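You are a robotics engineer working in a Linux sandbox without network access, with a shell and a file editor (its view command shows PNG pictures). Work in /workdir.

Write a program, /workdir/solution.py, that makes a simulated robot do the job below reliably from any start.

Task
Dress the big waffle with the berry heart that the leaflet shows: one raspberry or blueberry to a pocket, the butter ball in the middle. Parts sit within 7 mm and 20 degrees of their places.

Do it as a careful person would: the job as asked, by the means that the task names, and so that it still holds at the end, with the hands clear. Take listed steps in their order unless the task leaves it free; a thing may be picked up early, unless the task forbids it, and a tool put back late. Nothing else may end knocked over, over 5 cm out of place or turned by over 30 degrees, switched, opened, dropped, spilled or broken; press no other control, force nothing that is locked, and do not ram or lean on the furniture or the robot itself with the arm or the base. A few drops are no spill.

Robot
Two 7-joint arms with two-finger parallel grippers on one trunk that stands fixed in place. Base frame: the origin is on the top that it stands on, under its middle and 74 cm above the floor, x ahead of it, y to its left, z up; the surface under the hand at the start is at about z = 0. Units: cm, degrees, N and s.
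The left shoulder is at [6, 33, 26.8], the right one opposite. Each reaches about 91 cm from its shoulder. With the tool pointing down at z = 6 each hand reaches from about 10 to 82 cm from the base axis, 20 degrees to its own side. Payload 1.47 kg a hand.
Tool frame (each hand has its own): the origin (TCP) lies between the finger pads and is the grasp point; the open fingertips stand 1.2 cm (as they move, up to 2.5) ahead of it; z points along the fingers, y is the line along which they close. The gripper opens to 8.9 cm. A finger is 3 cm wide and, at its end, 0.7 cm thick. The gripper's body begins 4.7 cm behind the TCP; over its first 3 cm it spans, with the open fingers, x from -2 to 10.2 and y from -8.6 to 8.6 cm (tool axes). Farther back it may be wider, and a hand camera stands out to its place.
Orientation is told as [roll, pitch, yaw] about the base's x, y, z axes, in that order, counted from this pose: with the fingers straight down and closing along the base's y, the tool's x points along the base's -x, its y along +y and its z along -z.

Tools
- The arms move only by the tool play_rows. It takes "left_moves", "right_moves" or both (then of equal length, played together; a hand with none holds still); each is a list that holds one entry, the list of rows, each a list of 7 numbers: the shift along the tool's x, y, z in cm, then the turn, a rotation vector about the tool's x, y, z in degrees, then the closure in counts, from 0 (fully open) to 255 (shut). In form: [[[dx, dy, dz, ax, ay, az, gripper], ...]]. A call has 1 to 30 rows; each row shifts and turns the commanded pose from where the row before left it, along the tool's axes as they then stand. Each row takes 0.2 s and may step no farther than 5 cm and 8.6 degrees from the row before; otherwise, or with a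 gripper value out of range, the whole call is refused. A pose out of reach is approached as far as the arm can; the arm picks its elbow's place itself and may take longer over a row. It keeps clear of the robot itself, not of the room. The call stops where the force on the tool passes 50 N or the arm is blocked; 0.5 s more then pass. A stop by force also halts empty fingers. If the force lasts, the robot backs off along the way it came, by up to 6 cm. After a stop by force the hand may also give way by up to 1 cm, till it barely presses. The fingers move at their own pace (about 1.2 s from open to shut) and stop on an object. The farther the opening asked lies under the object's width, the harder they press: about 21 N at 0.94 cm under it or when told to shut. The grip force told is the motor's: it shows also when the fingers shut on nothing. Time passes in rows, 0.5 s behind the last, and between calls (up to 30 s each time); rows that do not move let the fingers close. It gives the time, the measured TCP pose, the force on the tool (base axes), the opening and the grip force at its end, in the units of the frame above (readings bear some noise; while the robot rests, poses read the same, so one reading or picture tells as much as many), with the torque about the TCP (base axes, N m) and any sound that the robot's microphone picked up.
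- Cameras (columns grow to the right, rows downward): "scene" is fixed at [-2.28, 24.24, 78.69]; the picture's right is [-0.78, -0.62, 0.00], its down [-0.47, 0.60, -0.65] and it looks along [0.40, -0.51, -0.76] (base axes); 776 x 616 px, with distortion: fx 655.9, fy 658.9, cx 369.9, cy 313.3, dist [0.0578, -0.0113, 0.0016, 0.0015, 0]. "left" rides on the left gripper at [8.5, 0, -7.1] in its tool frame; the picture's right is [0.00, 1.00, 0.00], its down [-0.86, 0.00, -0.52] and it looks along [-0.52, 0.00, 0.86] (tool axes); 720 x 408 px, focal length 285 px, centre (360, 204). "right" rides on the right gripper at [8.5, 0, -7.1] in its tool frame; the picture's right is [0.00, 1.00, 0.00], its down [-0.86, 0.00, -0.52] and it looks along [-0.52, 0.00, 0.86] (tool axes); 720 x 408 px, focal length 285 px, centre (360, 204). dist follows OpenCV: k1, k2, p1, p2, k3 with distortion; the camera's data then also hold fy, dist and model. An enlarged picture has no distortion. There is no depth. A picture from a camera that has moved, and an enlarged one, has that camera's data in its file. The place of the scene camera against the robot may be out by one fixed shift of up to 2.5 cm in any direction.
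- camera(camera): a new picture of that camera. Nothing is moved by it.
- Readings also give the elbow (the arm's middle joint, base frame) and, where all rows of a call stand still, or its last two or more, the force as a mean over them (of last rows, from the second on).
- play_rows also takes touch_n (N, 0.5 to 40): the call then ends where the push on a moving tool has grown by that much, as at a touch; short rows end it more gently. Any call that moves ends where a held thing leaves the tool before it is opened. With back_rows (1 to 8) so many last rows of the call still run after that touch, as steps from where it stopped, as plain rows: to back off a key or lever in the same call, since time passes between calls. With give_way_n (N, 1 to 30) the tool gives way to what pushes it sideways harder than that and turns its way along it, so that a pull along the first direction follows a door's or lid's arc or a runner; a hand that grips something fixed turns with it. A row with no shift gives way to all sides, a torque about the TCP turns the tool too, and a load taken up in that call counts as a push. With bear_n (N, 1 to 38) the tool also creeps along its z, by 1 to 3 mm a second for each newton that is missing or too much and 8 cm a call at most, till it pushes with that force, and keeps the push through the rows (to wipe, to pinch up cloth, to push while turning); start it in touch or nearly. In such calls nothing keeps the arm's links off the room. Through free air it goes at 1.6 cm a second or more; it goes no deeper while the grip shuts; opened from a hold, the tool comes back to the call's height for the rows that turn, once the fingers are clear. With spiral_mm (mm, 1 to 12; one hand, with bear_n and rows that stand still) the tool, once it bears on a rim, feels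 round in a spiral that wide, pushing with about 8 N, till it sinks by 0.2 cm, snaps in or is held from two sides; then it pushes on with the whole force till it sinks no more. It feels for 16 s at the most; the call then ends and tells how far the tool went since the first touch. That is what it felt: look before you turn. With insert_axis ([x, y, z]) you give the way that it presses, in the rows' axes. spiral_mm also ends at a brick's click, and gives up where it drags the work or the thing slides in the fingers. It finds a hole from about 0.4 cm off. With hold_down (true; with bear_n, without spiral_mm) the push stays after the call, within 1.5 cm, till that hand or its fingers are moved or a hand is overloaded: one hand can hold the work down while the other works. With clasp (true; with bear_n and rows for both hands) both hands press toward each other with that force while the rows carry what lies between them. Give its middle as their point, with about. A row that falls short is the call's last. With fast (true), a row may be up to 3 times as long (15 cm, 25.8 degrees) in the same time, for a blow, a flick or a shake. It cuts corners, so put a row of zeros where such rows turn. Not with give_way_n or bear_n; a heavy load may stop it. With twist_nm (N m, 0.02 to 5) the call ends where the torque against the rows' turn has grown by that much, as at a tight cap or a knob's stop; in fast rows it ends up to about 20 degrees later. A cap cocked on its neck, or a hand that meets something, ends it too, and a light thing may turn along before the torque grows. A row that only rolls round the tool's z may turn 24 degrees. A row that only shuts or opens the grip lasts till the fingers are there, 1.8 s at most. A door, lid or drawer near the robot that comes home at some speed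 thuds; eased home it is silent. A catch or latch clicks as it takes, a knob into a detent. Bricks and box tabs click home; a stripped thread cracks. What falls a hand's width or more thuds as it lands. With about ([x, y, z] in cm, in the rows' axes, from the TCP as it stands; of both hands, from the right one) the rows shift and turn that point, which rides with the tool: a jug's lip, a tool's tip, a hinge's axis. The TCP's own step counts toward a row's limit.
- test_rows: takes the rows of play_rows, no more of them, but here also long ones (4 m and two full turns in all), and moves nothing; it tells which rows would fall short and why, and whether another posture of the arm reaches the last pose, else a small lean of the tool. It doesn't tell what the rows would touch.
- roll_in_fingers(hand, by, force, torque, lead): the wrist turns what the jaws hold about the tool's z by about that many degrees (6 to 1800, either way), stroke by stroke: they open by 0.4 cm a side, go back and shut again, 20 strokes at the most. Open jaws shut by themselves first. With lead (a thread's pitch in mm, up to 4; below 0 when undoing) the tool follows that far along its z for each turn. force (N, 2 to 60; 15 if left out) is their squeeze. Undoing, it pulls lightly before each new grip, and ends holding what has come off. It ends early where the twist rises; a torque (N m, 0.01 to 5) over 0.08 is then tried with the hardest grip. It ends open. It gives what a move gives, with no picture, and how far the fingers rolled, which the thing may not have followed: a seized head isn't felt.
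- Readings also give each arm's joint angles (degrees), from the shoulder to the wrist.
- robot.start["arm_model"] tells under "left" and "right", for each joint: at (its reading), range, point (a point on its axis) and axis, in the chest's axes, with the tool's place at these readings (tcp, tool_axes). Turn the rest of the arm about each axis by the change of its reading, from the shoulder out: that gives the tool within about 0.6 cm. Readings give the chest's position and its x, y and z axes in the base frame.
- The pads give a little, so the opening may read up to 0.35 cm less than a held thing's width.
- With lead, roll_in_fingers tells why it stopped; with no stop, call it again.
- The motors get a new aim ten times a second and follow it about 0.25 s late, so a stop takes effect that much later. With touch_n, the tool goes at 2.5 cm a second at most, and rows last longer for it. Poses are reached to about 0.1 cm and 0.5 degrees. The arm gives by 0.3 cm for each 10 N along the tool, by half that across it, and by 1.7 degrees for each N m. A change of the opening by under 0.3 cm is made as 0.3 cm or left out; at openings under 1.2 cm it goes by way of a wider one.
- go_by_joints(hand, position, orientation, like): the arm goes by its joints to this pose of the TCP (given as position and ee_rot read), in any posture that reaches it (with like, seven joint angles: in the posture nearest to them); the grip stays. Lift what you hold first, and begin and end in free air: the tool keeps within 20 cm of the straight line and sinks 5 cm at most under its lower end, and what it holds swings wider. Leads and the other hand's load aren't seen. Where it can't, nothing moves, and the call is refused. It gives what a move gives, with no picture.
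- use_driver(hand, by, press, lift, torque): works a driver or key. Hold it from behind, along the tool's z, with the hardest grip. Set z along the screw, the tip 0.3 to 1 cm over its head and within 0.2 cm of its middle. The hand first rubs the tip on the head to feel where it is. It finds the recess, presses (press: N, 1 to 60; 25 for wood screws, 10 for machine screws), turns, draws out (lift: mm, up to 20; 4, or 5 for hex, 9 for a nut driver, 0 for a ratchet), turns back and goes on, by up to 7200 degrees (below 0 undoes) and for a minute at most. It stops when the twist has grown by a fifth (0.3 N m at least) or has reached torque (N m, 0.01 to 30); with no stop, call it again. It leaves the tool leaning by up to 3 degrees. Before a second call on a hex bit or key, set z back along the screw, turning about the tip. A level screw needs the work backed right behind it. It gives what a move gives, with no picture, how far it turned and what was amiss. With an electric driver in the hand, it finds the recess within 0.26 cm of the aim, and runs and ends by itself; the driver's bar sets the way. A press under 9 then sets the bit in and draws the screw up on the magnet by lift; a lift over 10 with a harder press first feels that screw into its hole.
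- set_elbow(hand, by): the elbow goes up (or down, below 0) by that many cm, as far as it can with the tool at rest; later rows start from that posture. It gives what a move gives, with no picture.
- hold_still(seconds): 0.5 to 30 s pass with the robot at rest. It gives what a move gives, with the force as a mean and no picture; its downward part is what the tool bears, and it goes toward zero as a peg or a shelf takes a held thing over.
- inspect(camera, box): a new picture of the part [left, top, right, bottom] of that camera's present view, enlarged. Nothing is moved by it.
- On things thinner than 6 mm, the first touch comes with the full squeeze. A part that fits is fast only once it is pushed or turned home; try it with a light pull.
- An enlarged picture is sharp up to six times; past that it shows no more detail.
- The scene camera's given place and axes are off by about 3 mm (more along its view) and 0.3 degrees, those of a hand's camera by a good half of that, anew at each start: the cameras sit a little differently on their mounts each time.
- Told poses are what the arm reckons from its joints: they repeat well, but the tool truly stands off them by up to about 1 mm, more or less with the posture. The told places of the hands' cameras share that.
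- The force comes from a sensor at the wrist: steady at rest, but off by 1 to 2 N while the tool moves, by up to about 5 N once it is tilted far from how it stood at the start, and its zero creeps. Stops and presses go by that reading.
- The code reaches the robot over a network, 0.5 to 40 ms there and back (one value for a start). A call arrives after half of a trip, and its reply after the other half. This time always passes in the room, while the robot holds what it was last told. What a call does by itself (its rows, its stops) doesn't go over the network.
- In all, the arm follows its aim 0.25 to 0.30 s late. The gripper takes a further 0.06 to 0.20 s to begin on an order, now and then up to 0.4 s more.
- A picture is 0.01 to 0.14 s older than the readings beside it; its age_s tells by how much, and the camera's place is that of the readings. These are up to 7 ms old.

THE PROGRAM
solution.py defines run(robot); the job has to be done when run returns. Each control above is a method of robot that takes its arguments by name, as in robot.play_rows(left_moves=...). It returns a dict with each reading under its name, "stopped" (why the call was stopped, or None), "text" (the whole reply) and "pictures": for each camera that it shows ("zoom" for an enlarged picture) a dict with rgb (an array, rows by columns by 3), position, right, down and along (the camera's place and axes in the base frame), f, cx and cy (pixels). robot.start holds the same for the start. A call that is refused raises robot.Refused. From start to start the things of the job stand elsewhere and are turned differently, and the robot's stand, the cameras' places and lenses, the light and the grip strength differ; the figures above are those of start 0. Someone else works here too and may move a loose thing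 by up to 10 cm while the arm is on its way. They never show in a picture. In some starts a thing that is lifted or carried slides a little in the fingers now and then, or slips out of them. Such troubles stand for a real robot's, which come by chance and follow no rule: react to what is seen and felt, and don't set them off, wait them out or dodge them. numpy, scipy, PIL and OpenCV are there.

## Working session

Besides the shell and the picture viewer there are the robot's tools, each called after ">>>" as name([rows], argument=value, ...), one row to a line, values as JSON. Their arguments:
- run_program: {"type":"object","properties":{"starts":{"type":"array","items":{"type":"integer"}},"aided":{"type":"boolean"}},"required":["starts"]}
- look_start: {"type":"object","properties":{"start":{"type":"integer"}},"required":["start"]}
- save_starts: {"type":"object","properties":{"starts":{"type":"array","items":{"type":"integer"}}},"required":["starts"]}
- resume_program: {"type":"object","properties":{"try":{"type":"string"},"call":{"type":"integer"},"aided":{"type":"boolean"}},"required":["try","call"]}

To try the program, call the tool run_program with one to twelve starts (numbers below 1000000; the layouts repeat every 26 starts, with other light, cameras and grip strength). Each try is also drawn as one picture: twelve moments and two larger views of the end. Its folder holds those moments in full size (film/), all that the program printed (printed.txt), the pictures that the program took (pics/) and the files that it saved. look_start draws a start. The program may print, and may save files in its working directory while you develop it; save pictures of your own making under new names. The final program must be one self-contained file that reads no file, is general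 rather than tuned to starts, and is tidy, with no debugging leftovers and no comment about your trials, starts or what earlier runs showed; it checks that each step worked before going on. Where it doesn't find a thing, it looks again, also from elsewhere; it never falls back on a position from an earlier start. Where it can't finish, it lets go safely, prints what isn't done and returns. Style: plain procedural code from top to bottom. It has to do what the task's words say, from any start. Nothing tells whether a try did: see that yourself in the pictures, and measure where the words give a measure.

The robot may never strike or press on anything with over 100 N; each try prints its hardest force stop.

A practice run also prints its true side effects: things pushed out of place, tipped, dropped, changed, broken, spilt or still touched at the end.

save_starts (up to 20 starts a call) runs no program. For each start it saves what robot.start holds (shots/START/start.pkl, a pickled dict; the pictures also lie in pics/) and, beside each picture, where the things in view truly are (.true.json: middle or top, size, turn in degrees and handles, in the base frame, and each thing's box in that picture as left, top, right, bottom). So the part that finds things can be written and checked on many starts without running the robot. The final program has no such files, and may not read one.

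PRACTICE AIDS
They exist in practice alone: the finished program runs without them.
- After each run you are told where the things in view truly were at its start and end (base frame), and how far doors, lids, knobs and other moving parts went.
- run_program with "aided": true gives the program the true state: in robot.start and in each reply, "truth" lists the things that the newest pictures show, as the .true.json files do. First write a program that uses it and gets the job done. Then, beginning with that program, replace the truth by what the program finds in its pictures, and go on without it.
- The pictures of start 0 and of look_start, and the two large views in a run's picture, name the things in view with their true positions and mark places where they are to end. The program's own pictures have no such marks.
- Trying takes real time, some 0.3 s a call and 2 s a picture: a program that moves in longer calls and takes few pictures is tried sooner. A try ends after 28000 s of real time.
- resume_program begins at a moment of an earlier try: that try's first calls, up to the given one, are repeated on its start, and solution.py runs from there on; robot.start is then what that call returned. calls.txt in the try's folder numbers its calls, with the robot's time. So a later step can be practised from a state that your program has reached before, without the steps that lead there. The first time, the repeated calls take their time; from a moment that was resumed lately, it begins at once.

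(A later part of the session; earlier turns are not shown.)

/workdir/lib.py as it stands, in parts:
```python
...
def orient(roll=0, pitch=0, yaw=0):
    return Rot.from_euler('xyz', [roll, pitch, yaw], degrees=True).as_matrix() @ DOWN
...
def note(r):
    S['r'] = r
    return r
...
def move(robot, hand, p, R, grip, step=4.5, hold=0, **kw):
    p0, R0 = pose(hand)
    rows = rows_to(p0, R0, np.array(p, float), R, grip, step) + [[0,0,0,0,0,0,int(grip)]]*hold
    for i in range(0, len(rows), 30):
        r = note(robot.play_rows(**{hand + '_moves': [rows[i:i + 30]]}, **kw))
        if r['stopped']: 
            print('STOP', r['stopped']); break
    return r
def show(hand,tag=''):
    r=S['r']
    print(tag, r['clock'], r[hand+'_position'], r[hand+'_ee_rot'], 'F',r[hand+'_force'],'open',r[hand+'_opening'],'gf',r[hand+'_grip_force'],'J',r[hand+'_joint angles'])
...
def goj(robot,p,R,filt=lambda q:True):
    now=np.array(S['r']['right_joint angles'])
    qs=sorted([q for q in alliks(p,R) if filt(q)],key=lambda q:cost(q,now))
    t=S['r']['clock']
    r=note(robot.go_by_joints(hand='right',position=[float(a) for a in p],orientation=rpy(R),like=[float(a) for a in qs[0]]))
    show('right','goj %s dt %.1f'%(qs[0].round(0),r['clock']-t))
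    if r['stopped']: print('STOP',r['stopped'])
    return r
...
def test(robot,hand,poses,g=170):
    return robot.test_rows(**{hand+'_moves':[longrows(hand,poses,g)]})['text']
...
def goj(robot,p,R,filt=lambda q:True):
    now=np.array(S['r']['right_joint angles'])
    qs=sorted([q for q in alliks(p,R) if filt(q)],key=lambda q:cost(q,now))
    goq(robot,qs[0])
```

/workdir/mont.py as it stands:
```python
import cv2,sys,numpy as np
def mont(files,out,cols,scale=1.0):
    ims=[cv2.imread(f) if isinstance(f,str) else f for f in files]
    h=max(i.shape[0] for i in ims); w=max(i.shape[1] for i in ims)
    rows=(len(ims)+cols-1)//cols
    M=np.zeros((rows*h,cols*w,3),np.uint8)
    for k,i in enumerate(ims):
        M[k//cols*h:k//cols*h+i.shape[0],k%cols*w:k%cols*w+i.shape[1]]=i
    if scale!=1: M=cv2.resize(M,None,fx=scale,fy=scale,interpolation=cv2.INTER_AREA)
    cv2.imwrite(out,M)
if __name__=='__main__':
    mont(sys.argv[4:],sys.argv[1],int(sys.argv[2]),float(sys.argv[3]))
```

>>> run_program(starts=[0])

```text
start 0: the program ran to its end; ended at 39 s after 2255 calls; force stops 0; side effects: none; picture: runs/010_start0/film.png
truly, at the start (base frame, cm): raspberry middle [30.7, -9.3, 1.4], turned -169.0 degrees; raspberry middle [36.4, -7.5, 1.4], turned 130.0 degrees; raspberry middle [43.9, -12.8, 1.4], turned -148.0 degrees; blueberry middle [47.8, -25.8, 0.8], turned 51.0 degrees; raspberry middle [19.2, -30.5, 1.0], turned 38.0 degrees; blueberry middle [11.4, -0.7, 0.8], turned 92.0 degrees; raspberry middle [37.4, -25.5, 1.0], turned 162.0 degrees; raspberry middle [50.5, -31.7, 1.0], turned 103.0 degrees; blueberry middle [30.1, -15.8, 1.2], turned 19.0 degrees; butter ball middle [50.1, -8.4, 1.3], turned 136.0 degrees; blueberry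 middle [41.4, -25.2, 0.8], turned 12.0 degrees; raspberry middle [26.2, -17.5, 1.4], turned 85.0 degrees; raspberry middle [16.9, -9.0, 1.0], turned 85.0 degrees; blueberry middle [40.3, -12.3, 1.2], turned -44.0 degrees; raspberry middle [30.2, -24.3, 1.0], turned 12.0 degrees; raspberry middle [50.5, -12.8, 1.4], turned -162.0 degrees
truly, at the end (base frame, cm): raspberry middle [30.7, -9.3, 1.4], turned -169.0 degrees; raspberry middle [36.4, -7.5, 1.4], turned 130.0 degrees; raspberry middle [43.9, -12.8, 1.4], turned -148.0 degrees; blueberry middle [47.8, -25.8, 0.8], turned 51.0 degrees; raspberry middle [19.2, -30.5, 1.0], turned 38.0 degrees; blueberry middle [11.4, -0.7, 0.8], turned 92.0 degrees; raspberry middle [37.4, -25.5, 1.0], turned 162.0 degrees; raspberry middle [50.5, -31.7, 1.0], turned 103.0 degrees; blueberry middle [30.1, -15.8, 1.2], turned 19.0 degrees; butter ball middle [50.1, -8.4, 1.3], turned 136.0 degrees; blueberry middle [41.4, -25.2, 0.8], turned 12.0 degrees; raspberry middle [26.2, -17.5, 1.4], turned 85.0 degrees; raspberry middle [16.9, -9.0, 1.0], turned 85.0 degrees; blueberry middle [40.3, -12.3, 1.2], turned -44.0 degrees; raspberry middle [30.2, -24.3, 1.0], turned 12.0 degrees; raspberry middle [50.5, -12.8, 1.4], turned -162.0 degrees
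  .   .   .   .   .   .   .   #   #   #   #   o   o   o   .   .   .   .   .   .   .   .   .   .   .
[6.6, 5]        45    .   .   .   .   .   .   #   #   #   #   #   #   o   o   .   .   .   .   .   .   .   .   .   .   .
[6.6, 5]        55    .   .   .   .   .   #   #   #   #   #   #   o   o   .   .   .   o   .   .   .   .   .   .   .   .
[10, 19]       -15    .   .   .   .   .   .   .   .   .   .   .   o   o   o   o   o   o   o   o   o   o   o   o   o   .
[10, 19]         0    .   .   .   .   .   .   .   .   .   .   .   .   .   .   .   .   .   .   .   .   .   .   .   .   .
[10, 19]        15    o   o   .   .   .   o   o   o   o   o   o   o   .   .   .   .   .   .   .   .   .   .   .   o   o
[10, 19]        30    o   o   o   #   #   #   #   #   #   o   o   o   .   .   .   .   .   .   .   .   .   o   o   o   o
[10, 19]        45    .   o   #   #   #   #   #   #   #   o   .   .   .   .   .   .   .   .   .   .   o   o   o   .   .
[10, 19]        55    .   .   #   #   #   #   #   #   o   o   .   .   .   .   .   .   .   .   .   .   o   o   .   .   .
[19, -27]      -15    #   #   #   #   .   .   .   .   .   .   .   .   .   .   .   .   .   o   #   #   #   #   #   o   o
[19, -27]        0    #   o   o   .   .   .   o   o   .   .   .   .   .   o   o   .   .   .   o   o   o   o   o   o   o
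[19, -27]       15    .   o   .   .   .   o   #   #   o   .   .   .   #   #   #   #   .   .   .   .   .   .   .   .   .
[19, -27]       30    .   .   .   .   .   #   #   #   #   #   #   #   #   #   #   #   .   .   .   .   .   .   .   .   .
[19, -27]       45    .   .   .   .   #   #   #   #   #   #   #   #   #   #   #   #   #   .   .   .   .   .   .   .   .
[19, -27]       55    .   .   .   .   #   #   #   #   #   #   #   #   #   #   #   #   o   .   .   .   .   .   .   .   .
[14, -21]      -15    o   o   #   #   #   #   #   #   o   .   .   .   .   .   .   o   o   o   o   o   #   #   #   #   #
[14, -21]        0    o   #   #   #   #   #   #   #   #   #   .   .   .   .   .   #   #   #   #   #   #   #   #   #   #
[14, -21]       15    .   .   .   o   o   o   o   o   #   #   #   .   .   .   #   #   #   #   #   #   #   o   .   .   .
[14, -21]       30    .   .   .   .   .   .   #   #   #   #   #   #   #   #   #   #   #   #   #   .   .   .   .   .   .
[14, -21]       45    .   .   .   .   .   .   #   #   #   #   #   #   #   #   #   o   o   o   #   .   .   .   .   .   .
[14, -21]       55    .   .   .   .   .   .   #   #   #   #   #   #   #   #   #   o   .   .   o   #   .   .   .   .   .
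```

```bash
cd /workdir; cut -c1-200 $(ls -d runs/* | tail -1)/printed.txt | sed -E '/^(\[| {18})/ s/   ([#o.])/\1/g'
```

```text
 6.3 [38.01, -25.01, 25.01] [0.1, 0.2, 0.0] F [-0.1, -0.4, -0.1] open 2.97 gf 0.1 J [-48.8, -47.1, 48.4, 137.5, 33.7, 80.3, 162.1]
goq [-44. -25.  61. 136.  74.  38. 121.] dt 1.6 7.9 [52.51, -11.76, 25.53] [15.6, -38.3, 20.4] F [-0.3, -0.4, -0.3] open 2.97 gf 0.1 J [-41.9, -23.7, 59.6, 136.1, 72.1, 36.3, 122.3]
goq [-38.  -3.  73. 135. 114.  -5.  81.] dt 2.3 10.2 [51.79, -12.62, 19.06] [5.7, -44.6, 16.9] F [0.0, -0.1, 0.0] open 2.97 gf 0.1 J [-37.8, -3.3, 72.3, 134.6, 116.2, -4.9, 78.4]
goq [-33.  19.  86. 133. 154. -48.  40.] dt 1.6 11.8 [28.04, -14.0, 12.04] [-0.1, -0.1, 30.0] F [-0.2, 0.2, -0.3] open 2.97 gf 0.0 J [-33.3, 18.8, 85.7, 133.4, 154.3, -48.1, 40.0]
                   -120-105 -90 -75 -60 -45 -30 -15   0  15  30  45  60  75  90 105 120 135 150 165 180 195 210 225 240
[15, -31.2]    -15 .........................
[15, -31.2]      0 .........................
[15, -31.2]     15 .........................
[15, -31.2]     30 .........................
[15, -31.2]     45 .........o...............
[15, -31.2]     55 .........o...............
[11, -25.2]    -15 .........................
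[11, -25.2]      0 .........................
[11, -25.2]     15 .........................
[11, -25.2]     30 .........................
[11, -25.2]     45 ...........o##o..........
[11, -25.2]     55 ..........o####o.........
[17, -36]      -15 ................oooooo...
[17, -36]        0 .........................
[17, -36]       15 .........................
[17, -36]       30 ...##.....#..............
[17, -36]       45 ..##########.............
[17, -36]       55 ..###########............
[4, -21]       -15 oooo###................oo
[4, -21]         0 o....#.....o...........##
[4, -21]        15 ...........o......#......
[4, -21]        30 ..........#o##oooo##.....
[4, -21]        45 .........####oo..ooo.....
[4, -21]        55 .........####o...ooo.....
[8, -20]       -15 ooo#####..........o..oo##
[8, -20]         0 ooo####...#.....###...###
[8, -20]        15 ......o..oo.....####.....
[8, -20]        30 ........#######ooo##.....
[8, -20]        45 ........######oo.ooo.....
[8, -20]        55 ........######o..ooo.....
[3, -16]       -15 oooooo######o....ooo.####
[3, -16]         0 oooo##########..#########
[3, -16]        15 ooo.#oooo#####oo########o
[3, -16]        30 o.....oo#####oo..oo###ooo
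[3, -16]        45 ......o#######...ooooooo.
[3, -16]        55 ......#######....ooooooo.
[2, -11.6]     -15 oo...oo################oo
[2, -11.6]       0 oo..o#o##################
[2, -11.6]      15 oooo#######ooooooo#######
[2, -11.6]      30 o....oo######o....oo####o
[2, -11.6]      45 o....o#####o......ooooooo
[2, -11.6]      55 o....o####..........ooooo
[4, -10]       -15 oo....oo################o
[4, -10]         0 ooo...oo#################
[4, -10]        15 ooo#########ooooooo######
[4, -10]        30 .o..oo#####oo......o####.
[4, -10]        45 o...oo#####.........ooooo
[4, -10]        55 o....######..........oooo
[8, -8]        -15 oooo...oo################
[8, -8]          0 ooo#...##################
[8, -8]         15 ooo###########oooooo#####
[8, -8]         30 oo#oo##########o....###oo
[8, -8]         45 ....o########o.......ooo.
[8, -8]         55 ....o#######...........o.
[10, -1]       -15 ooo##o....oo#############
[10, -1]         0 ooo####...###############
[10, -1]        15 o.o##############oooooooo
[10, -1]        30 .o###########oo..........
[10, -1]        45 .ooo#########oo..........
[10, -1]        55 ..oo#######oooo..........
[6.7, 3.2]     -15 .....................o#..
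[6.7, 3.2]       0 .....................###.
[6.7, 3.2]      15 .........................
[6.7, 3.2]      30 .........##o.............
[6.7, 3.2]      45 ........####.............
[6.7, 3.2]      55 ........###o.............
[6.6, 5]       -15 oo..................####o
[6.6, 5]         0 oo......o....#......#####
[6.6, 5]        15 .......o#...ooo..........
[6.6, 5]        30 .......####ooo...........
[6.6, 5]        45 ......######oo...........
[6.6, 5]        55 .....######oo...o........
[10, 19]       -15 ...........ooooooooooooo.
[10, 19]         0 .........................
[10, 19]        15 oo...ooooooo...........oo
[10, 19]        30 ooo######ooo.........oooo
[10, 19]        45 .o#######o..........ooo..
[10, 19]        55 ..######oo..........oo...
[19, -27]      -15 ####.............o#####oo
[19, -27]        0 #oo...oo.....oo...ooooooo
[19, -27]       15 .o...o##o...####.........
[19, -27]       30 .....###########.........
[19, -27]       45 ....#############........
[19, -27]       55 ....############o........
[14, -21]      -15 oo######o......ooooo#####
[14, -21]        0 o#########.....##########
[14, -21]       15 ...ooooo###...#######o...
[14, -21]       30 ......#############......
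[14, -21]       45 ......#########ooo#......
[14, -21]       55 ......#########o..o#.....
```

```bash
cd /workdir; cat > body.py <<'E'
import re
def short(t):
    return re.sub(r'(right|left) hand would fall short: |about the base axes|the arm would |of the arm reaches the last pose|reaches the last pose from here','',t)
def run(robot):
    note(robot.start)
    H='right'
    r=move(robot,'left',[30,45,32],orient(0,0,30),0)
    r=move(robot,H,[38,-25,25],orient(0,0,0),180); show(H)
    p=[15,-31.2]
    for name,f in (('flip+',lambda q:q[5]<0 and q[4]>0 and q[1]>0),('normal',lambda q:q[5]>0 and q[6]>0)):
        r=goj(robot,[30,-18,14],orient(0,0,50),f)
        for th in (35,45,55,62):
            for yaw in (-10,0,11,25,35,50):
                R=orient(0,th,yaw)
                t=np.array([*p,0.9])-R@[-0.9*np.sign(th),0,2.2]
                txt=test(robot,H,[([28,-24,12],R),(t-R[:,2]*4+[0,0,2],R),(t,R)],180)
                print(name,th,yaw,short(txt))
    move(robot,H,[38,-50,30],orient(0,0,30),180); show(H)
    H='left'
    move(robot,H,[30,-5,25],orient(0,0,0),180); show(H)
    for th,roll in ((0,0),(-10,0),(-18,0),(45,0),(55,0)):
        for yaw in ((150,170,191,210) if th<=0 else (11,25,40,55)):
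            R=orient(roll,th,yaw)
            t=np.array([*p,0.9])-R@[-0.9*np.sign(th),0,2.2]
            for sg in (0,-360) if th<=0 else (0,):
              txt=test(robot,H,[([28,-10,16],orient(0,th/2,(yaw+sg)/2)),([25,-22,12],R),(t-R[:,2]*4+[0,0,2],R),(t,R)],180)
              print('left',th,yaw,sg,short(txt))
E
cat lib.py body.py > solution.py
```

```text
(no output)
```

>>> run_program(starts=[11])

```text
start 11: the program ran to its end; ended at 21 s after 90 calls; force stops 0; side effects: none; picture: runs/011_start11/film.png
truly, at the start (base frame, cm): raspberry middle [25.5, -6.1, 1.4], turned -11.0 degrees; raspberry middle [39.1, -6.4, 1.4], turned -116.0 degrees; raspberry middle [40.3, -2.7, 1.4], turned -2.0 degrees; blueberry middle [26.6, -1.5, 1.2], turned 93.0 degrees; raspberry middle [13.2, -3.1, 1.0], turned 128.0 degrees; blueberry middle [44.9, -2.7, 1.2], turned -54.0 degrees; raspberry middle [14.7, -24.1, 1.0], turned 4.0 degrees; raspberry middle [9.2, -20.4, 1.0], turned -98.0 degrees; blueberry middle [36.6, -21.2, 0.8], turned 80.0 degrees; butter ball middle [40.4, -12.7, 1.3], turned -100.0 degrees; blueberry middle [14.9, -30.8, 0.8], turned 30.0 degrees; raspberry middle [19.8, -3.0, 1.4], turned 39.0 degrees; blueberry middle [29.4, -17.9, 0.8], turned -1.0 degrees; raspberry middle [46.5, -25.7, 1.0], turned 26.0 degrees; raspberry middle [40.7, -18.9, 1.0], turned -89.0 degrees; fruit dish middle [32.8, -7.1, 0.6], turned -90.0 degrees
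truly, at the end (base frame, cm): raspberry middle [25.5, -6.1, 1.4], turned -11.0 degrees; raspberry middle [39.1, -6.4, 1.4], turned -116.0 degrees; raspberry middle [40.3, -2.7, 1.4], turned -2.0 degrees; blueberry middle [26.6, -1.5, 1.2], turned 93.0 degrees; raspberry middle [13.2, -3.1, 1.0], turned 128.0 degrees; blueberry middle [44.9, -2.7, 1.2], turned -54.0 degrees; raspberry middle [14.7, -24.1, 1.0], turned 4.0 degrees; raspberry middle [9.2, -20.4, 1.0], turned -98.0 degrees; blueberry middle [36.6, -21.2, 0.8], turned 80.0 degrees; butter ball middle [40.4, -12.7, 1.3], turned -100.0 degrees; blueberry middle [14.9, -30.8, 0.8], turned 30.0 degrees; raspberry middle [19.8, -3.0, 1.4], turned 39.0 degrees; blueberry middle [29.4, -17.9, 0.8], turned -1.0 degrees; raspberry middle [46.5, -25.7, 1.0], turned 26.0 degrees; raspberry middle [40.7, -18.9, 1.0], turned -89.0 degrees; fruit dish middle [32.8, -7.1, 0.6], turned -90.0 degrees
 3, 4 (row 2: joint 1, 7 at its end (1 is at the shoulder); short by 11.4 cm and 83.0 degrees; no clear posture )
left -10 191 0 row 3, 4 (row 3: meet the other arm; short by 6.3 cm and 0.0 degrees; no clear posture )
left -10 191 -360 row 2, 3, 4 (row 2: joint 7 at its end (1 is at the shoulder); short by 9.5 cm and 62.0 degrees; no clear posture )
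left -10 210 0 row 3, 4 (row 3: meet the other arm; short by 6.4 cm and 0.0 degrees; no clear posture )
left -10 210 -360 row 2, 3, 4 (row 2: joint 7 at its end (1 is at the shoulder); short by 7.4 cm and 43.0 degrees; no clear posture )
left -18 150 0 row 3, 4 (row 3: meet the robot's body; short by 1.8 cm and 0.0 degrees; no clear posture )
left -18 150 -360 row 2, 3, 4 (row 2: joint 1, 7 at its end (1 is at the shoulder); short by 12.8 cm and 104.0 degrees; no clear posture )
left -18 170 0 row 3, 4 (row 3: meet the robot's body; short by 1.4 cm and 0.0 degrees; no clear posture )
left -18 170 -360 row 2, 3, 4 (row 2: joint 1, 7 at its end (1 is at the shoulder); short by 11.4 cm and 83.0 degrees; no clear posture )
left -18 191 0 row 3, 4 (row 3: meet the other arm; short by 0.5 cm and 0.0 degrees; no clear posture )
left -18 191 -360 row 2, 3, 4 (row 2: joint 1, 7 at its end (1 is at the shoulder); short by 9.5 cm and 62.0 degrees; no clear posture )
left -18 210 0 row 3, 4 (row 3: meet the other arm; short by 1.3 cm and 0.0 degrees; no clear posture )
left -18 210 -360 row 2, 3, 4 (row 2: joint 1, 7 at its end (1 is at the shoulder); short by 7.5 cm and 44.0 degrees; no clear posture )
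left 45 11 0 row 4 (row 4: meet the robot's body; short by 2.2 cm and 0.0 degrees; no clear posture )
left 45 25 0 row 4 (row 4: meet the robot's body; short by 2.7 cm and 0.0 degrees; no clear posture )
left 45 40 0 row 4 (row 4: meet the robot's body; short by 3.6 cm and 0.0 degrees; no clear posture )
left 45 55 0 row 4 (row 4: meet the robot's body; short by 4.7 cm and 0.0 degrees; no clear posture )
left 55 11 0 row 4 (row 4: meet the robot's body; short by 1.4 cm and 0.0 degrees; no clear posture ; it does with the tool turned by [3.0, -15.0, 0.0] degrees )
left 55 25 0 row 4 (row 4: meet the robot's body; short by 1.8 cm and 0.0 degrees; no clear posture ; it does with the tool turned by [10.0, -7.0, -9.0] degrees )
left 55 40 0 row 4 (row 4: meet the robot's body; short by 2.6 cm and 0.0 degrees; no clear posture )
left 55 55 0 row 4 (row 4: meet the robot's body; short by 3.4 cm and 0.0 degrees; no clear posture )
```

```bash
cd /workdir; cut -c1-190 $(ls -d runs/* | tail -1)/printed.txt | sed "s/meet the robot's body/BODY/; s/no clear posture/NCP/; s/it does with the tool turned by/TURN/; s/ degrees//g"
```

```text
 4.9 [37.95, -24.98, 24.94] [-0.1, 0.0, 0.0] F [-0.3, 0.0, -0.1] open 2.6 gf 0.0 J [-44.9, -44.8, 46.3, 138.2, 31.3, 78.1, 164.6]
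goq [-46. -20.  64. 137.  69.  33. 118.] dt 1.6 6.5 [52.49, -13.53, 21.89] [10.6, -35.4, 26.3] F [-0.2, -0.2, 0.1] open 2.6 gf 0.1 J [-44.1, -18.4, 62.5, 137.6, 67.1, 31.7, 119.0]
goq [-48.   6.  82. 136. 106. -12.  72.] dt 1.7 8.2 [51.42, -15.23, 16.19] [-6.1, -39.2, 33.1] F [-0.1, 0.1, -0.1] open 2.6 gf 0.0 J [-48.1, 5.4, 82.4, 136.5, 105.8, -11.4, 71.4]
goq [-49.  31. 100. 136. 143. -56.  25.] dt 1.6 9.8 [29.99, -18.07, 14.0] [-0.2, -0.1, 49.9] F [0.0, 0.1, 0.0] open 2.6 gf 0.0 J [-49.4, 30.7, 100.4, 135.9, 142.6, -56.4, 25.5]
flip+ 35 -10 row 3 (row 3: BODY; short by 4.9 cm and 0.0; NCP )
flip+ 35 0 row 3 (row 3: BODY; short by 4.2 cm and 0.0; NCP )
flip+ 35 11 row 3 (row 3: BODY; short by 3.4 cm and 0.0; NCP )
flip+ 35 25 row 3 (row 3: BODY; short by 4.0 cm and 0.0; NCP )
flip+ 35 35 row 3 (row 3: BODY; short by 4.7 cm and 0.0; NCP )
flip+ 35 50 row 3 (row 3: BODY; short by 5.7 cm and 0.0; NCP )
flip+ 45 -10 row 3 (row 3: BODY; short by 3.4 cm and 0.0; NCP )
flip+ 45 0 row 3 (row 3: BODY; short by 2.9 cm and 0.0; NCP )
flip+ 45 11 row 3 (row 3: BODY; short by 2.2 cm and 0.0; NCP )
flip+ 45 25 row 3 (row 3: BODY; short by 2.7 cm and 0.0; NCP )
flip+ 45 35 row 3 (row 3: BODY; short by 3.3 cm and 0.0; NCP )
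flip+ 45 50 row 3 (row 3: BODY; short by 4.2 cm and 0.0; NCP )
flip+ 55 -10 row 3 (row 3: BODY; short by 2.4 cm and 0.0; NCP )
flip+ 55 0 row 3 (row 3: BODY; short by 1.9 cm and 0.0; NCP ; TURN [6.0, -11.0, -9.0] )
flip+ 55 11 row 3 (row 3: BODY; short by 1.4 cm and 0.0; another posture )
flip+ 55 25 row 3 (row 3: BODY; short by 1.7 cm and 0.0; NCP ; TURN [10.0, -7.0, -9.0] )
flip+ 55 35 row 3 (row 3: BODY; short by 2.3 cm and 0.0; NCP )
flip+ 55 50 row 3 (row 3: BODY; short by 3.0 cm and 0.0; NCP )
flip+ 62 -10 row 3 (row 3: BODY; short by 1.9 cm and 0.0; NCP ; TURN [3.0, -11.0, -9.0] )
flip+ 62 0 row 3 (row 3: BODY; short by 1.4 cm and 0.0; NCP ; TURN [5.0, -11.0, -9.0] )
flip+ 62 11 every row is in reach
flip+ 62 25 row 3 (row 3: BODY; short by 1.2 cm and 0.0; NCP ; TURN [9.0, -7.0, -9.0] )
flip+ 62 35 row 3 (row 3: BODY; short by 1.6 cm and 0.0; NCP ; TURN [10.0, -6.0, -9.0] )
flip+ 62 50 row 3 (row 3: BODY; short by 2.4 cm and 0.0; NCP )
goq [-37.   6.  82. 144. 106. -18.  62.] dt 1.6 11.4 [43.89, -13.25, 11.52] [-15.9, -27.5, 53.3] F [-0.3, -0.3, -0.7] open 2.6 gf 0.0 J [-35.6, 6.2, 80.3, 143.2, 107.6, -18.0, 60.7]
goq [-25. -18.  63. 151.  70.  20.  98.] dt 1.5 12.9 [41.54, -8.84, 13.17] [-6.0, -28.0, 60.7] F [-0.2, 0.0, -0.1] open 2.6 gf 0.0 J [-22.8, -17.2, 61.6, 151.5, 69.0, 19.5, 99.3]
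goq [-12. -42.  45. 159.  34.  59. 135.] dt 1.5 14.4 [29.95, -18.09, 13.94] [0.0, -0.3, 50.0] F [-0.3, 0.0, 0.0] open 2.6 gf 0.1 J [-11.9, -42.1, 44.4, 159.3, 33.8, 58.2, 134.8]
normal 35 -10 row 2, 3 (row 2: BODY; short by 4.4 cm and 0.0; NCP )
normal 35 0 row 3 (row 3: BODY; short by 4.1 cm and 0.0; NCP )
normal 35 11 row 3 (row 3: BODY; short by 3.2 cm and 0.0; NCP )
normal 35 25 row 3 (row 3: BODY; short by 3.7 cm and 0.0; NCP )
normal 35 35 row 3 (row 3: BODY; short by 4.6 cm and 0.0; NCP )
normal 35 50 row 3 (row 3: BODY; short by 5.8 cm and 0.0; NCP )
normal 45 -10 row 3 (row 3: BODY; short by 3.4 cm and 0.0; NCP )
normal 45 0 row 3 (row 3: BODY; short by 2.7 cm and 0.0; NCP )
normal 45 11 row 3 (row 3: BODY; short by 2.1 cm and 0.0; NCP )
normal 45 25 row 3 (row 3: BODY; short by 2.6 cm and 0.0; NCP )
normal 45 35 row 3 (row 3: BODY; short by 3.1 cm and 0.0; NCP )
normal 45 50 row 3 (row 3: BODY; short by 4.1 cm and 0.0; NCP )
normal 55 -10 row 3 (row 3: BODY; short by 2.4 cm and 0.0; NCP )
normal 55 0 row 3 (row 3: BODY; short by 1.8 cm and 0.0; NCP ; TURN [6.0, -11.0, -9.0] )
normal 55 11 row 3 (row 3: BODY; short by 1.4 cm and 0.0; NCP ; TURN [8.0, -9.0, -9.0] )
normal 55 25 row 3 (row 3: BODY; short by 1.7 cm and 0.0; NCP ; TURN [10.0, -7.0, -9.0] )
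normal 55 35 row 3 (row 3: BODY; short by 2.1 cm and 0.0; NCP )
normal 55 50 row 3 (row 3: BODY; short by 2.9 cm and 0.0; NCP )
normal 62 -10 row 3 (row 3: BODY; short by 1.8 cm and 0.0; NCP ; TURN [-3.0, -15.0, 0.0] )
normal 62 0 row 3 (row 3: BODY; short by 1.3 cm and 0.0; NCP ; TURN [5.0, -11.0, -9.0] )
normal 62 11 row 3 (row 3: BODY; short by 0.9 cm and 0.0; NCP ; TURN [7.0, -9.0, -9.0] )
normal 62 25 row 3 (row 3: BODY; short by 1.1 cm and 0.0; NCP ; TURN [9.0, -8.0, -9.0] )
normal 62 35 row 3 (row 3: BODY; short by 1.6 cm and 0.0; NCP ; TURN [10.0, -6.0, -9.0] )
normal 62 50 row 3 (row 3: BODY; short by 2.3 cm and 0.0; NCP )
 17.1 [38.09, -49.95, 30.16] [-0.3, 0.3, 30.2] F [-0.2, 0.1, 0.0] open 2.6 gf 0.0 J [-42.9, -23.3, 12.7, 127.1, 4.8, 75.7, 117.4]
 20.8 [30.08, -4.89, 24.94] [0.1, 0.0, 0.0] F [0.0, -0.2, 0.1] open 2.6 gf 0.1 J [44.6, -4.8, 12.6, 118.5, 1.1, 66.2, -123.2]
left 0 150 0 row 3, 4 (row 3: meet the other arm; short by 8.3 cm and 0.0; NCP )
left 0 150 -360 row 2, 3, 4 (row 2: joint 7 at its end (1 is at the shoulder); short by 12.7 cm and 102.0; NCP )
left 0 170 0 row 3, 4 (row 3: meet the other arm; short by 9.0 cm and 0.0; NCP )
left 0 170 -360 row 2, 3, 4 (row 2: joint 7 at its end (1 is at the shoulder); short by 11.3 cm and 82.0; NCP )
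left 0 191 0 row 3, 4 (row 3: meet the other arm; short by 8.7 cm and 0.0; NCP )
left 0 191 -360 row 2, 3, 4 (row 2: joint 7 at its end (1 is at the shoulder); short by 9.4 cm and 61.0; NCP )
left 0 210 0 row 3, 4 (row 3: meet the other arm; short by 9.0 cm and 0.0; NCP )
left 0 210 -360 row 2, 3, 4 (row 2: joint 7 at its end (1 is at the shoulder); short by 7.3 cm and 42.0; NCP )
left -10 150 0 row 3, 4 (row 3: meet the other arm; short by 6.6 cm and 0.0; NCP )
left -10 150 -360 row 2, 3, 4 (row 2: joint 1, 7 at its end (1 is at the shoulder); short by 12.7 cm and 103.0; NCP )
left -10 170 0 row 3, 4 (row 3: meet the other arm; short by 5.9 cm and 0.0; NCP )
left -10 170 -360 row 2, 3, 4 (row 2: joint 1, 7 at its end (1 is at the shoulder); short by 11.4 cm and 83.0; NCP )
left -10 191 0 row 3, 4 (row 3: meet the other arm; short by 6.3 cm and 0.0; NCP )
left -10 191 -360 row 2, 3, 4 (row 2: joint 7 at its end (1 is at the shoulder); short by 9.5 cm and 62.0; NCP )
left -10 210 0 row 3, 4 (row 3: meet the other arm; short by 6.4 cm and 0.0; NCP )
left -10 210 -360 row 2, 3, 4 (row 2: joint 7 at its end (1 is at the shoulder); short by 7.4 cm and 43.0; NCP )
left -18 150 0 row 3, 4 (row 3: BODY; short by 1.8 cm and 0.0; NCP )
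left -18 150 -360 row 2, 3, 4 (row 2: joint 1, 7 at its end (1 is at the shoulder); short by 12.8 cm and 104.0; NCP )
left -18 170 0 row 3, 4 (row 3: BODY; short by 1.4 cm and 0.0; NCP )
left -18 170 -360 row 2, 3, 4 (row 2: joint 1, 7 at its end (1 is at the shoulder); short by 11.4 cm and 83.0; NCP )
left -18 191 0 row 3, 4 (row 3: meet the other arm; short by 0.5 cm and 0.0; NCP )
left -18 191 -360 row 2, 3, 4 (row 2: joint 1, 7 at its end (1 is at the shoulder); short by 9.5 cm and 62.0; NCP )
left -18 210 0 row 3, 4 (row 3: meet the other arm; short by 1.3 cm and 0.0; NCP )
left -18 210 -360 row 2, 3, 4 (row 2: joint 1, 7 at its end (1 is at the shoulder); short by 7.5 cm and 44.0; NCP )
left 45 11 0 row 4 (row 4: BODY; short by 2.2 cm and 0.0; NCP )
left 45 25 0 row 4 (row 4: BODY; short by 2.7 cm and 0.0; NCP )
left 45 40 0 row 4 (row 4: BODY; short by 3.6 cm and 0.0; NCP )
left 45 55 0 row 4 (row 4: BODY; short by 4.7 cm and 0.0; NCP )
left 55 11 0 row 4 (row 4: BODY; short by 1.4 cm and 0.0; NCP ; TURN [3.0, -15.0, 0.0] )
left 55 25 0 row 4 (row 4: BODY; short by 1.8 cm and 0.0; NCP ; TURN [10.0, -7.0, -9.0] )
left 55 40 0 row 4 (row 4: BODY; short by 2.6 cm and 0.0; NCP )
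left 55 55 0 row 4 (row 4: BODY; short by 3.4 cm and 0.0; NCP )
```

```bash
cd /workdir; cat > body.py <<'E'
import re
def run(robot):
    note(robot.start)
    H='right'
    r=move(robot,'left',[30,45,32],orient(0,0,30),0)
    r=move(robot,H,[38,-25,25],orient(0,0,0),180); show(H)
    r=goj(robot,[30,-18,14],orient(0,0,50),lambda q:q[5]<0 and q[4]>0 and q[1]>0)
    for g in (180,200):
      for th,z in ((40,0.8),(50,0.8),(50,3),(60,0.8)):
        line=''
        for az in (-20,-10,0,10,20,30,45,57,70,90):
            R=orient(0,th,az); u=np.array([np.cos(np.radians(az)),np.sin(np.radians(az)),0])
            def at(r): return np.array([6,-33,z])+u*r-R@[-0.9,0,2.2]
            txt=test(robot,H,[(at(20)+[0,0,7],R),(at(14),R),(at(6),R)],g)
            m=re.search(r'row (\d): (.*?); short by ([\d.]+) cm and ([\d.]+)',txt)
            line+=' %d:%s'%(az,'%.1f'%(6+float(m[3])) if m and m[1]=='3' else 'row'+m[1])
        print(g,th,z,line)
    for th in (-10,-15,-20,-25):
      for dy in (150,165,180,195,210):
        line=''
        for az in (-10,10,30,57):
            R=orient(0,th,az+dy); u=np.array([np.cos(np.radians(az)),np.sin(np.radians(az)),0])
            def at(r): return np.array([6,-33,0.8])+u*r-R@[0,0,2.3]
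            txt=test(robot,H,[([30,-18,14],orient(0,0,120)),(at(22)+[0,0,7],R),(at(16),R),(at(6),R)],180)
            m=re.search(r'row (\d): (.*?); short by ([\d.]+) cm and ([\d.]+)',txt)
            line+=' %d:%s'%(az,'%.1f/%s'%(6+float(m[3]),m[4]) if m and m[1]=='4' else 'row'+m[1]+m[2][:10])
        print(th,dy,line)
    move(robot,H,[34,-15,10],orient(0,0,90),180); show(H)
    robot.inspect(camera='scene',box=[250,100,600,420])
    move(robot,'left',[34,18,18],orient(0,60,90),0); show('left')
    robot.camera(camera='left')
    move(robot,H,[34,-15,10],orient(0,0,0),180); show(H)
    robot.camera(camera='left')
E
cat lib.py body.py > solution.py
```

```text
(no output)
```

>>> run_program(starts=[11])

```text
start 11: the program ran to its end; ended at 18 s after 171 calls; force stops 0; side effects: none; picture: runs/012_start11/film.png
truly, at the start (base frame, cm): raspberry middle [25.5, -6.1, 1.4], turned -11.0 degrees; raspberry middle [39.1, -6.4, 1.4], turned -116.0 degrees; raspberry middle [40.3, -2.7, 1.4], turned -2.0 degrees; blueberry middle [26.6, -1.5, 1.2], turned 93.0 degrees; raspberry middle [13.2, -3.1, 1.0], turned 128.0 degrees; blueberry middle [44.9, -2.7, 1.2], turned -54.0 degrees; raspberry middle [14.7, -24.1, 1.0], turned 4.0 degrees; raspberry middle [9.2, -20.4, 1.0], turned -98.0 degrees; blueberry middle [36.6, -21.2, 0.8], turned 80.0 degrees; butter ball middle [40.4, -12.7, 1.3], turned -100.0 degrees; blueberry middle [14.9, -30.8, 0.8], turned 30.0 degrees; raspberry middle [19.8, -3.0, 1.4], turned 39.0 degrees; blueberry middle [29.4, -17.9, 0.8], turned -1.0 degrees; raspberry middle [46.5, -25.7, 1.0], turned 26.0 degrees; raspberry middle [40.7, -18.9, 1.0], turned -89.0 degrees; fruit dish middle [32.8,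 -7.1, 0.6], turned -90.0 degrees
truly, at the end (base frame, cm): raspberry middle [25.5, -6.1, 1.4], turned -11.0 degrees; raspberry middle [39.1, -6.4, 1.4], turned -116.0 degrees; raspberry middle [40.3, -2.7, 1.4], turned -2.0 degrees; blueberry middle [26.6, -1.5, 1.2], turned 93.0 degrees; raspberry middle [13.2, -3.1, 1.0], turned 128.0 degrees; blueberry middle [44.9, -2.7, 1.2], turned -54.0 degrees; raspberry middle [14.7, -24.1, 1.0], turned 4.0 degrees; raspberry middle [9.2, -20.4, 1.0], turned -98.0 degrees; blueberry middle [36.6, -21.2, 0.8], turned 80.0 degrees; butter ball middle [40.4, -12.7, 1.3], turned -100.0 degrees; blueberry middle [14.9, -30.8, 0.8], turned 30.0 degrees; raspberry middle [19.8, -3.0, 1.4], turned 39.0 degrees; raspberry middle [0.4, -16.2, 1.0], turned -41.0 degrees; blueberry middle [29.4, -17.9, 0.8], turned -1.0 degrees; raspberry middle [46.5, -25.7, 1.0], turned 26.0 degrees; raspberry middle [40.7, -18.9, 1.0], turned -89.0 degrees
00. 136. 143. -56.  25.] dt 1.6 9.8 [29.99, -18.07, 14.0] [-0.2, -0.1, 49.9] F [0.0, 0.1, 0.0] open 2.6 gf 0.0 J [-49.4, 30.7, 100.4, 135.9, 142.6, -56.4, 25.5]
180 40 0.8  -20:9.9 -10:9.9 0:9.7 10:9.7 20:9.6 30:9.5 45:9.2 57:9.0 70:8.7 90:row1
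180 50 0.8  -20:9.2 -10:9.2 0:9.2 10:9.2 20:9.2 30:9.1 45:8.9 57:8.5 70:8.2 90:row2
180 50 3  -20:10.1 -10:10.2 0:10.1 10:10.2 20:10.1 30:10.0 45:9.7 57:9.5 70:9.1 90:row2
180 60 0.8  -20:9.0 -10:9.1 0:9.1 10:9.1 20:9.0 30:8.9 45:8.6 57:8.4 70:8.1 90:row2
200 40 0.8  -20:9.9 -10:9.9 0:9.7 10:9.7 20:9.6 30:9.5 45:9.2 57:9.0 70:8.7 90:row1
200 50 0.8  -20:9.2 -10:9.2 0:9.2 10:9.2 20:9.2 30:9.1 45:8.9 57:8.5 70:8.2 90:row2
200 50 3  -20:10.1 -10:10.2 0:10.1 10:10.2 20:10.1 30:10.0 45:9.7 57:9.5 70:9.1 90:row2
200 60 0.8  -20:9.0 -10:9.1 0:9.1 10:9.1 20:9.0 30:8.9 45:8.6 57:8.4 70:8.1 90:row2
-10 150  -10:row3the arm wo 10:row3the arm wo 30:row3the arm wo 57:15.9/0.0
-10 165  -10:row3the arm wo 10:row3the arm wo 30:row3the arm wo 57:row3the arm wo
-10 180  -10:row3the arm wo 10:row3the arm wo 30:row3the arm wo 57:row3the arm wo
-10 195  -10:row3the arm wo 10:row3the arm wo 30:row3the arm wo 57:row3the arm wo
-10 210  -10:row3the arm wo 10:row3the arm wo 30:row3the arm wo 57:row3the arm wo
-15 150  -10:15.4/0.0 10:15.3/0.0 30:15.4/0.0 57:13.8/0.0
-15 165  -10:14.6/0.0 10:14.8/0.0 30:14.6/0.0 57:14.8/0.0
-15 180  -10:14.5/0.0 10:14.6/0.0 30:14.5/0.0 57:14.6/0.0
-15 195  -10:14.8/0.0 10:14.5/0.0 30:14.8/0.0 57:14.6/0.0
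-15 210  -10:15.3/0.0 10:15.4/0.0 30:15.3/0.0 57:15.2/0.0
-20 150  -10:10.5/0.0 10:13.1/0.0 30:12.7/0.0 57:13.1/0.0
-20 165  -10:12.4/0.0 10:12.1/0.0 30:12.4/0.0 57:12.2/0.0
-20 180  -10:11.8/0.0 10:12.0/0.0 30:11.8/0.0 57:11.5/0.0
-20 195  -10:12.0/0.0 10:11.8/0.0 30:12.1/0.0 57:12.0/0.0
-20 210  -10:12.7/0.0 10:12.7/0.0 30:12.7/0.0 57:12.7/0.0
-25 150  -10:10.7/0.0 10:10.4/0.0 30:10.3/0.0 57:10.4/0.0
-25 165  -10:9.7/0.0 10:9.6/0.0 30:9.7/0.0 57:9.7/0.0
-25 180  -10:9.4/0.0 10:9.3/0.0 30:9.3/0.0 57:9.1/0.0
-25 195  -10:9.6/0.0 10:9.6/0.0 30:9.4/0.0 57:9.4/0.0
-25 210  -10:10.2/0.0 10:10.2/0.0 30:10.0/0.0 57:10.0/0.0
 12.3 [34.02, -14.93, 9.92] [0.4, -0.2, 90.0] F [-0.2, -0.1, -0.1] open 2.6 gf 0.0 J [-30.8, 45.3, 86.2, 129.3, 126.4, -61.0, -2.9]
 15.1 [33.96, 18.03, 17.93] [0.5, 59.8, 90.4] F [-0.4, -0.3, -0.6] open 8.89 gf 0.2 J [32.8, -26.8, -40.1, 160.9, 52.5, 58.8, -129.2]
 18.0 [33.99, -14.91, 9.96] [-0.1, -0.3, 0.1] F [-0.3, 0.1, -0.2] open 2.6 gf 0.0 J [-21.1, 24.8, 66.9, 126.0, 148.4, -48.2, 65.9]
```

```bash
cd /workdir; D=$(ls -d runs/* | tail -1); cut -c1-190 $D/printed.txt; python3 mont.py v/a.png 2 1 $(ls $D/pics/*.png | tail -n 3)
```

```text
 4.9 [37.95, -24.98, 24.94] [-0.1, 0.0, 0.0] F [-0.3, 0.0, -0.1] open 2.6 gf 0.0 J [-44.9, -44.8, 46.3, 138.2, 31.3, 78.1, 164.6]
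goq [-46. -20.  64. 137.  69.  33. 118.] dt 1.6 6.5 [52.49, -13.53, 21.89] [10.6, -35.4, 26.3] F [-0.2, -0.2, 0.1] open 2.6 gf 0.1 J [-44.1, -18.4, 62.5, 137.6, 67.1, 31.7, 119.0]
goq [-48.   6.  82. 136. 106. -12.  72.] dt 1.7 8.2 [51.42, -15.23, 16.19] [-6.1, -39.2, 33.1] F [-0.1, 0.1, -0.1] open 2.6 gf 0.0 J [-48.1, 5.4, 82.4, 136.5, 105.8, -11.4, 71.4]
goq [-49.  31. 100. 136. 143. -56.  25.] dt 1.6 9.8 [29.99, -18.07, 14.0] [-0.2, -0.1, 49.9] F [0.0, 0.1, 0.0] open 2.6 gf 0.0 J [-49.4, 30.7, 100.4, 135.9, 142.6, -56.4, 25.5]
180 40 0.8  -20:9.9 -10:9.9 0:9.7 10:9.7 20:9.6 30:9.5 45:9.2 57:9.0 70:8.7 90:row1
180 50 0.8  -20:9.2 -10:9.2 0:9.2 10:9.2 20:9.2 30:9.1 45:8.9 57:8.5 70:8.2 90:row2
180 50 3  -20:10.1 -10:10.2 0:10.1 10:10.2 20:10.1 30:10.0 45:9.7 57:9.5 70:9.1 90:row2
180 60 0.8  -20:9.0 -10:9.1 0:9.1 10:9.1 20:9.0 30:8.9 45:8.6 57:8.4 70:8.1 90:row2
200 40 0.8  -20:9.9 -10:9.9 0:9.7 10:9.7 20:9.6 30:9.5 45:9.2 57:9.0 70:8.7 90:row1
200 50 0.8  -20:9.2 -10:9.2 0:9.2 10:9.2 20:9.2 30:9.1 45:8.9 57:8.5 70:8.2 90:row2
200 50 3  -20:10.1 -10:10.2 0:10.1 10:10.2 20:10.1 30:10.0 45:9.7 57:9.5 70:9.1 90:row2
200 60 0.8  -20:9.0 -10:9.1 0:9.1 10:9.1 20:9.0 30:8.9 45:8.6 57:8.4 70:8.1 90:row2
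-10 150  -10:row3the arm wo 10:row3the arm wo 30:row3the arm wo 57:15.9/0.0
-10 165  -10:row3the arm wo 10:row3the arm wo 30:row3the arm wo 57:row3the arm wo
-10 180  -10:row3the arm wo 10:row3the arm wo 30:row3the arm wo 57:row3the arm wo
-10 195  -10:row3the arm wo 10:row3the arm wo 30:row3the arm wo 57:row3the arm wo
-10 210  -10:row3the arm wo 10:row3the arm wo 30:row3the arm wo 57:row3the arm wo
-15 150  -10:15.4/0.0 10:15.3/0.0 30:15.4/0.0 57:13.8/0.0
-15 165  -10:14.6/0.0 10:14.8/0.0 30:14.6/0.0 57:14.8/0.0
-15 180  -10:14.5/0.0 10:14.6/0.0 30:14.5/0.0 57:14.6/0.0
-15 195  -10:14.8/0.0 10:14.5/0.0 30:14.8/0.0 57:14.6/0.0
-15 210  -10:15.3/0.0 10:15.4/0.0 30:15.3/0.0 57:15.2/0.0
-20 150  -10:10.5/0.0 10:13.1/0.0 30:12.7/0.0 57:13.1/0.0
-20 165  -10:12.4/0.0 10:12.1/0.0 30:12.4/0.0 57:12.2/0.0
-20 180  -10:11.8/0.0 10:12.0/0.0 30:11.8/0.0 57:11.5/0.0
-20 195  -10:12.0/0.0 10:11.8/0.0 30:12.1/0.0 57:12.0/0.0
-20 210  -10:12.7/0.0 10:12.7/0.0 30:12.7/0.0 57:12.7/0.0
-25 150  -10:10.7/0.0 10:10.4/0.0 30:10.3/0.0 57:10.4/0.0
-25 165  -10:9.7/0.0 10:9.6/0.0 30:9.7/0.0 57:9.7/0.0
-25 180  -10:9.4/0.0 10:9.3/0.0 30:9.3/0.0 57:9.1/0.0
-25 195  -10:9.6/0.0 10:9.6/0.0 30:9.4/0.0 57:9.4/0.0
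-25 210  -10:10.2/0.0 10:10.2/0.0 30:10.0/0.0 57:10.0/0.0
 12.3 [34.02, -14.93, 9.92] [0.4, -0.2, 90.0] F [-0.2, -0.1, -0.1] open 2.6 gf 0.0 J [-30.8, 45.3, 86.2, 129.3, 126.4, -61.0, -2.9]
 15.1 [33.96, 18.03, 17.93] [0.5, 59.8, 90.4] F [-0.4, -0.3, -0.6] open 8.89 gf 0.2 J [32.8, -26.8, -40.1, 160.9, 52.5, 58.8, -129.2]
 18.0 [33.99, -14.91, 9.96] [-0.1, -0.3, 0.1] F [-0.3, 0.1, -0.2] open 2.6 gf 0.0 J [-21.1, 24.8, 66.9, 126.0, 148.4, -48.2, 65.9]
```

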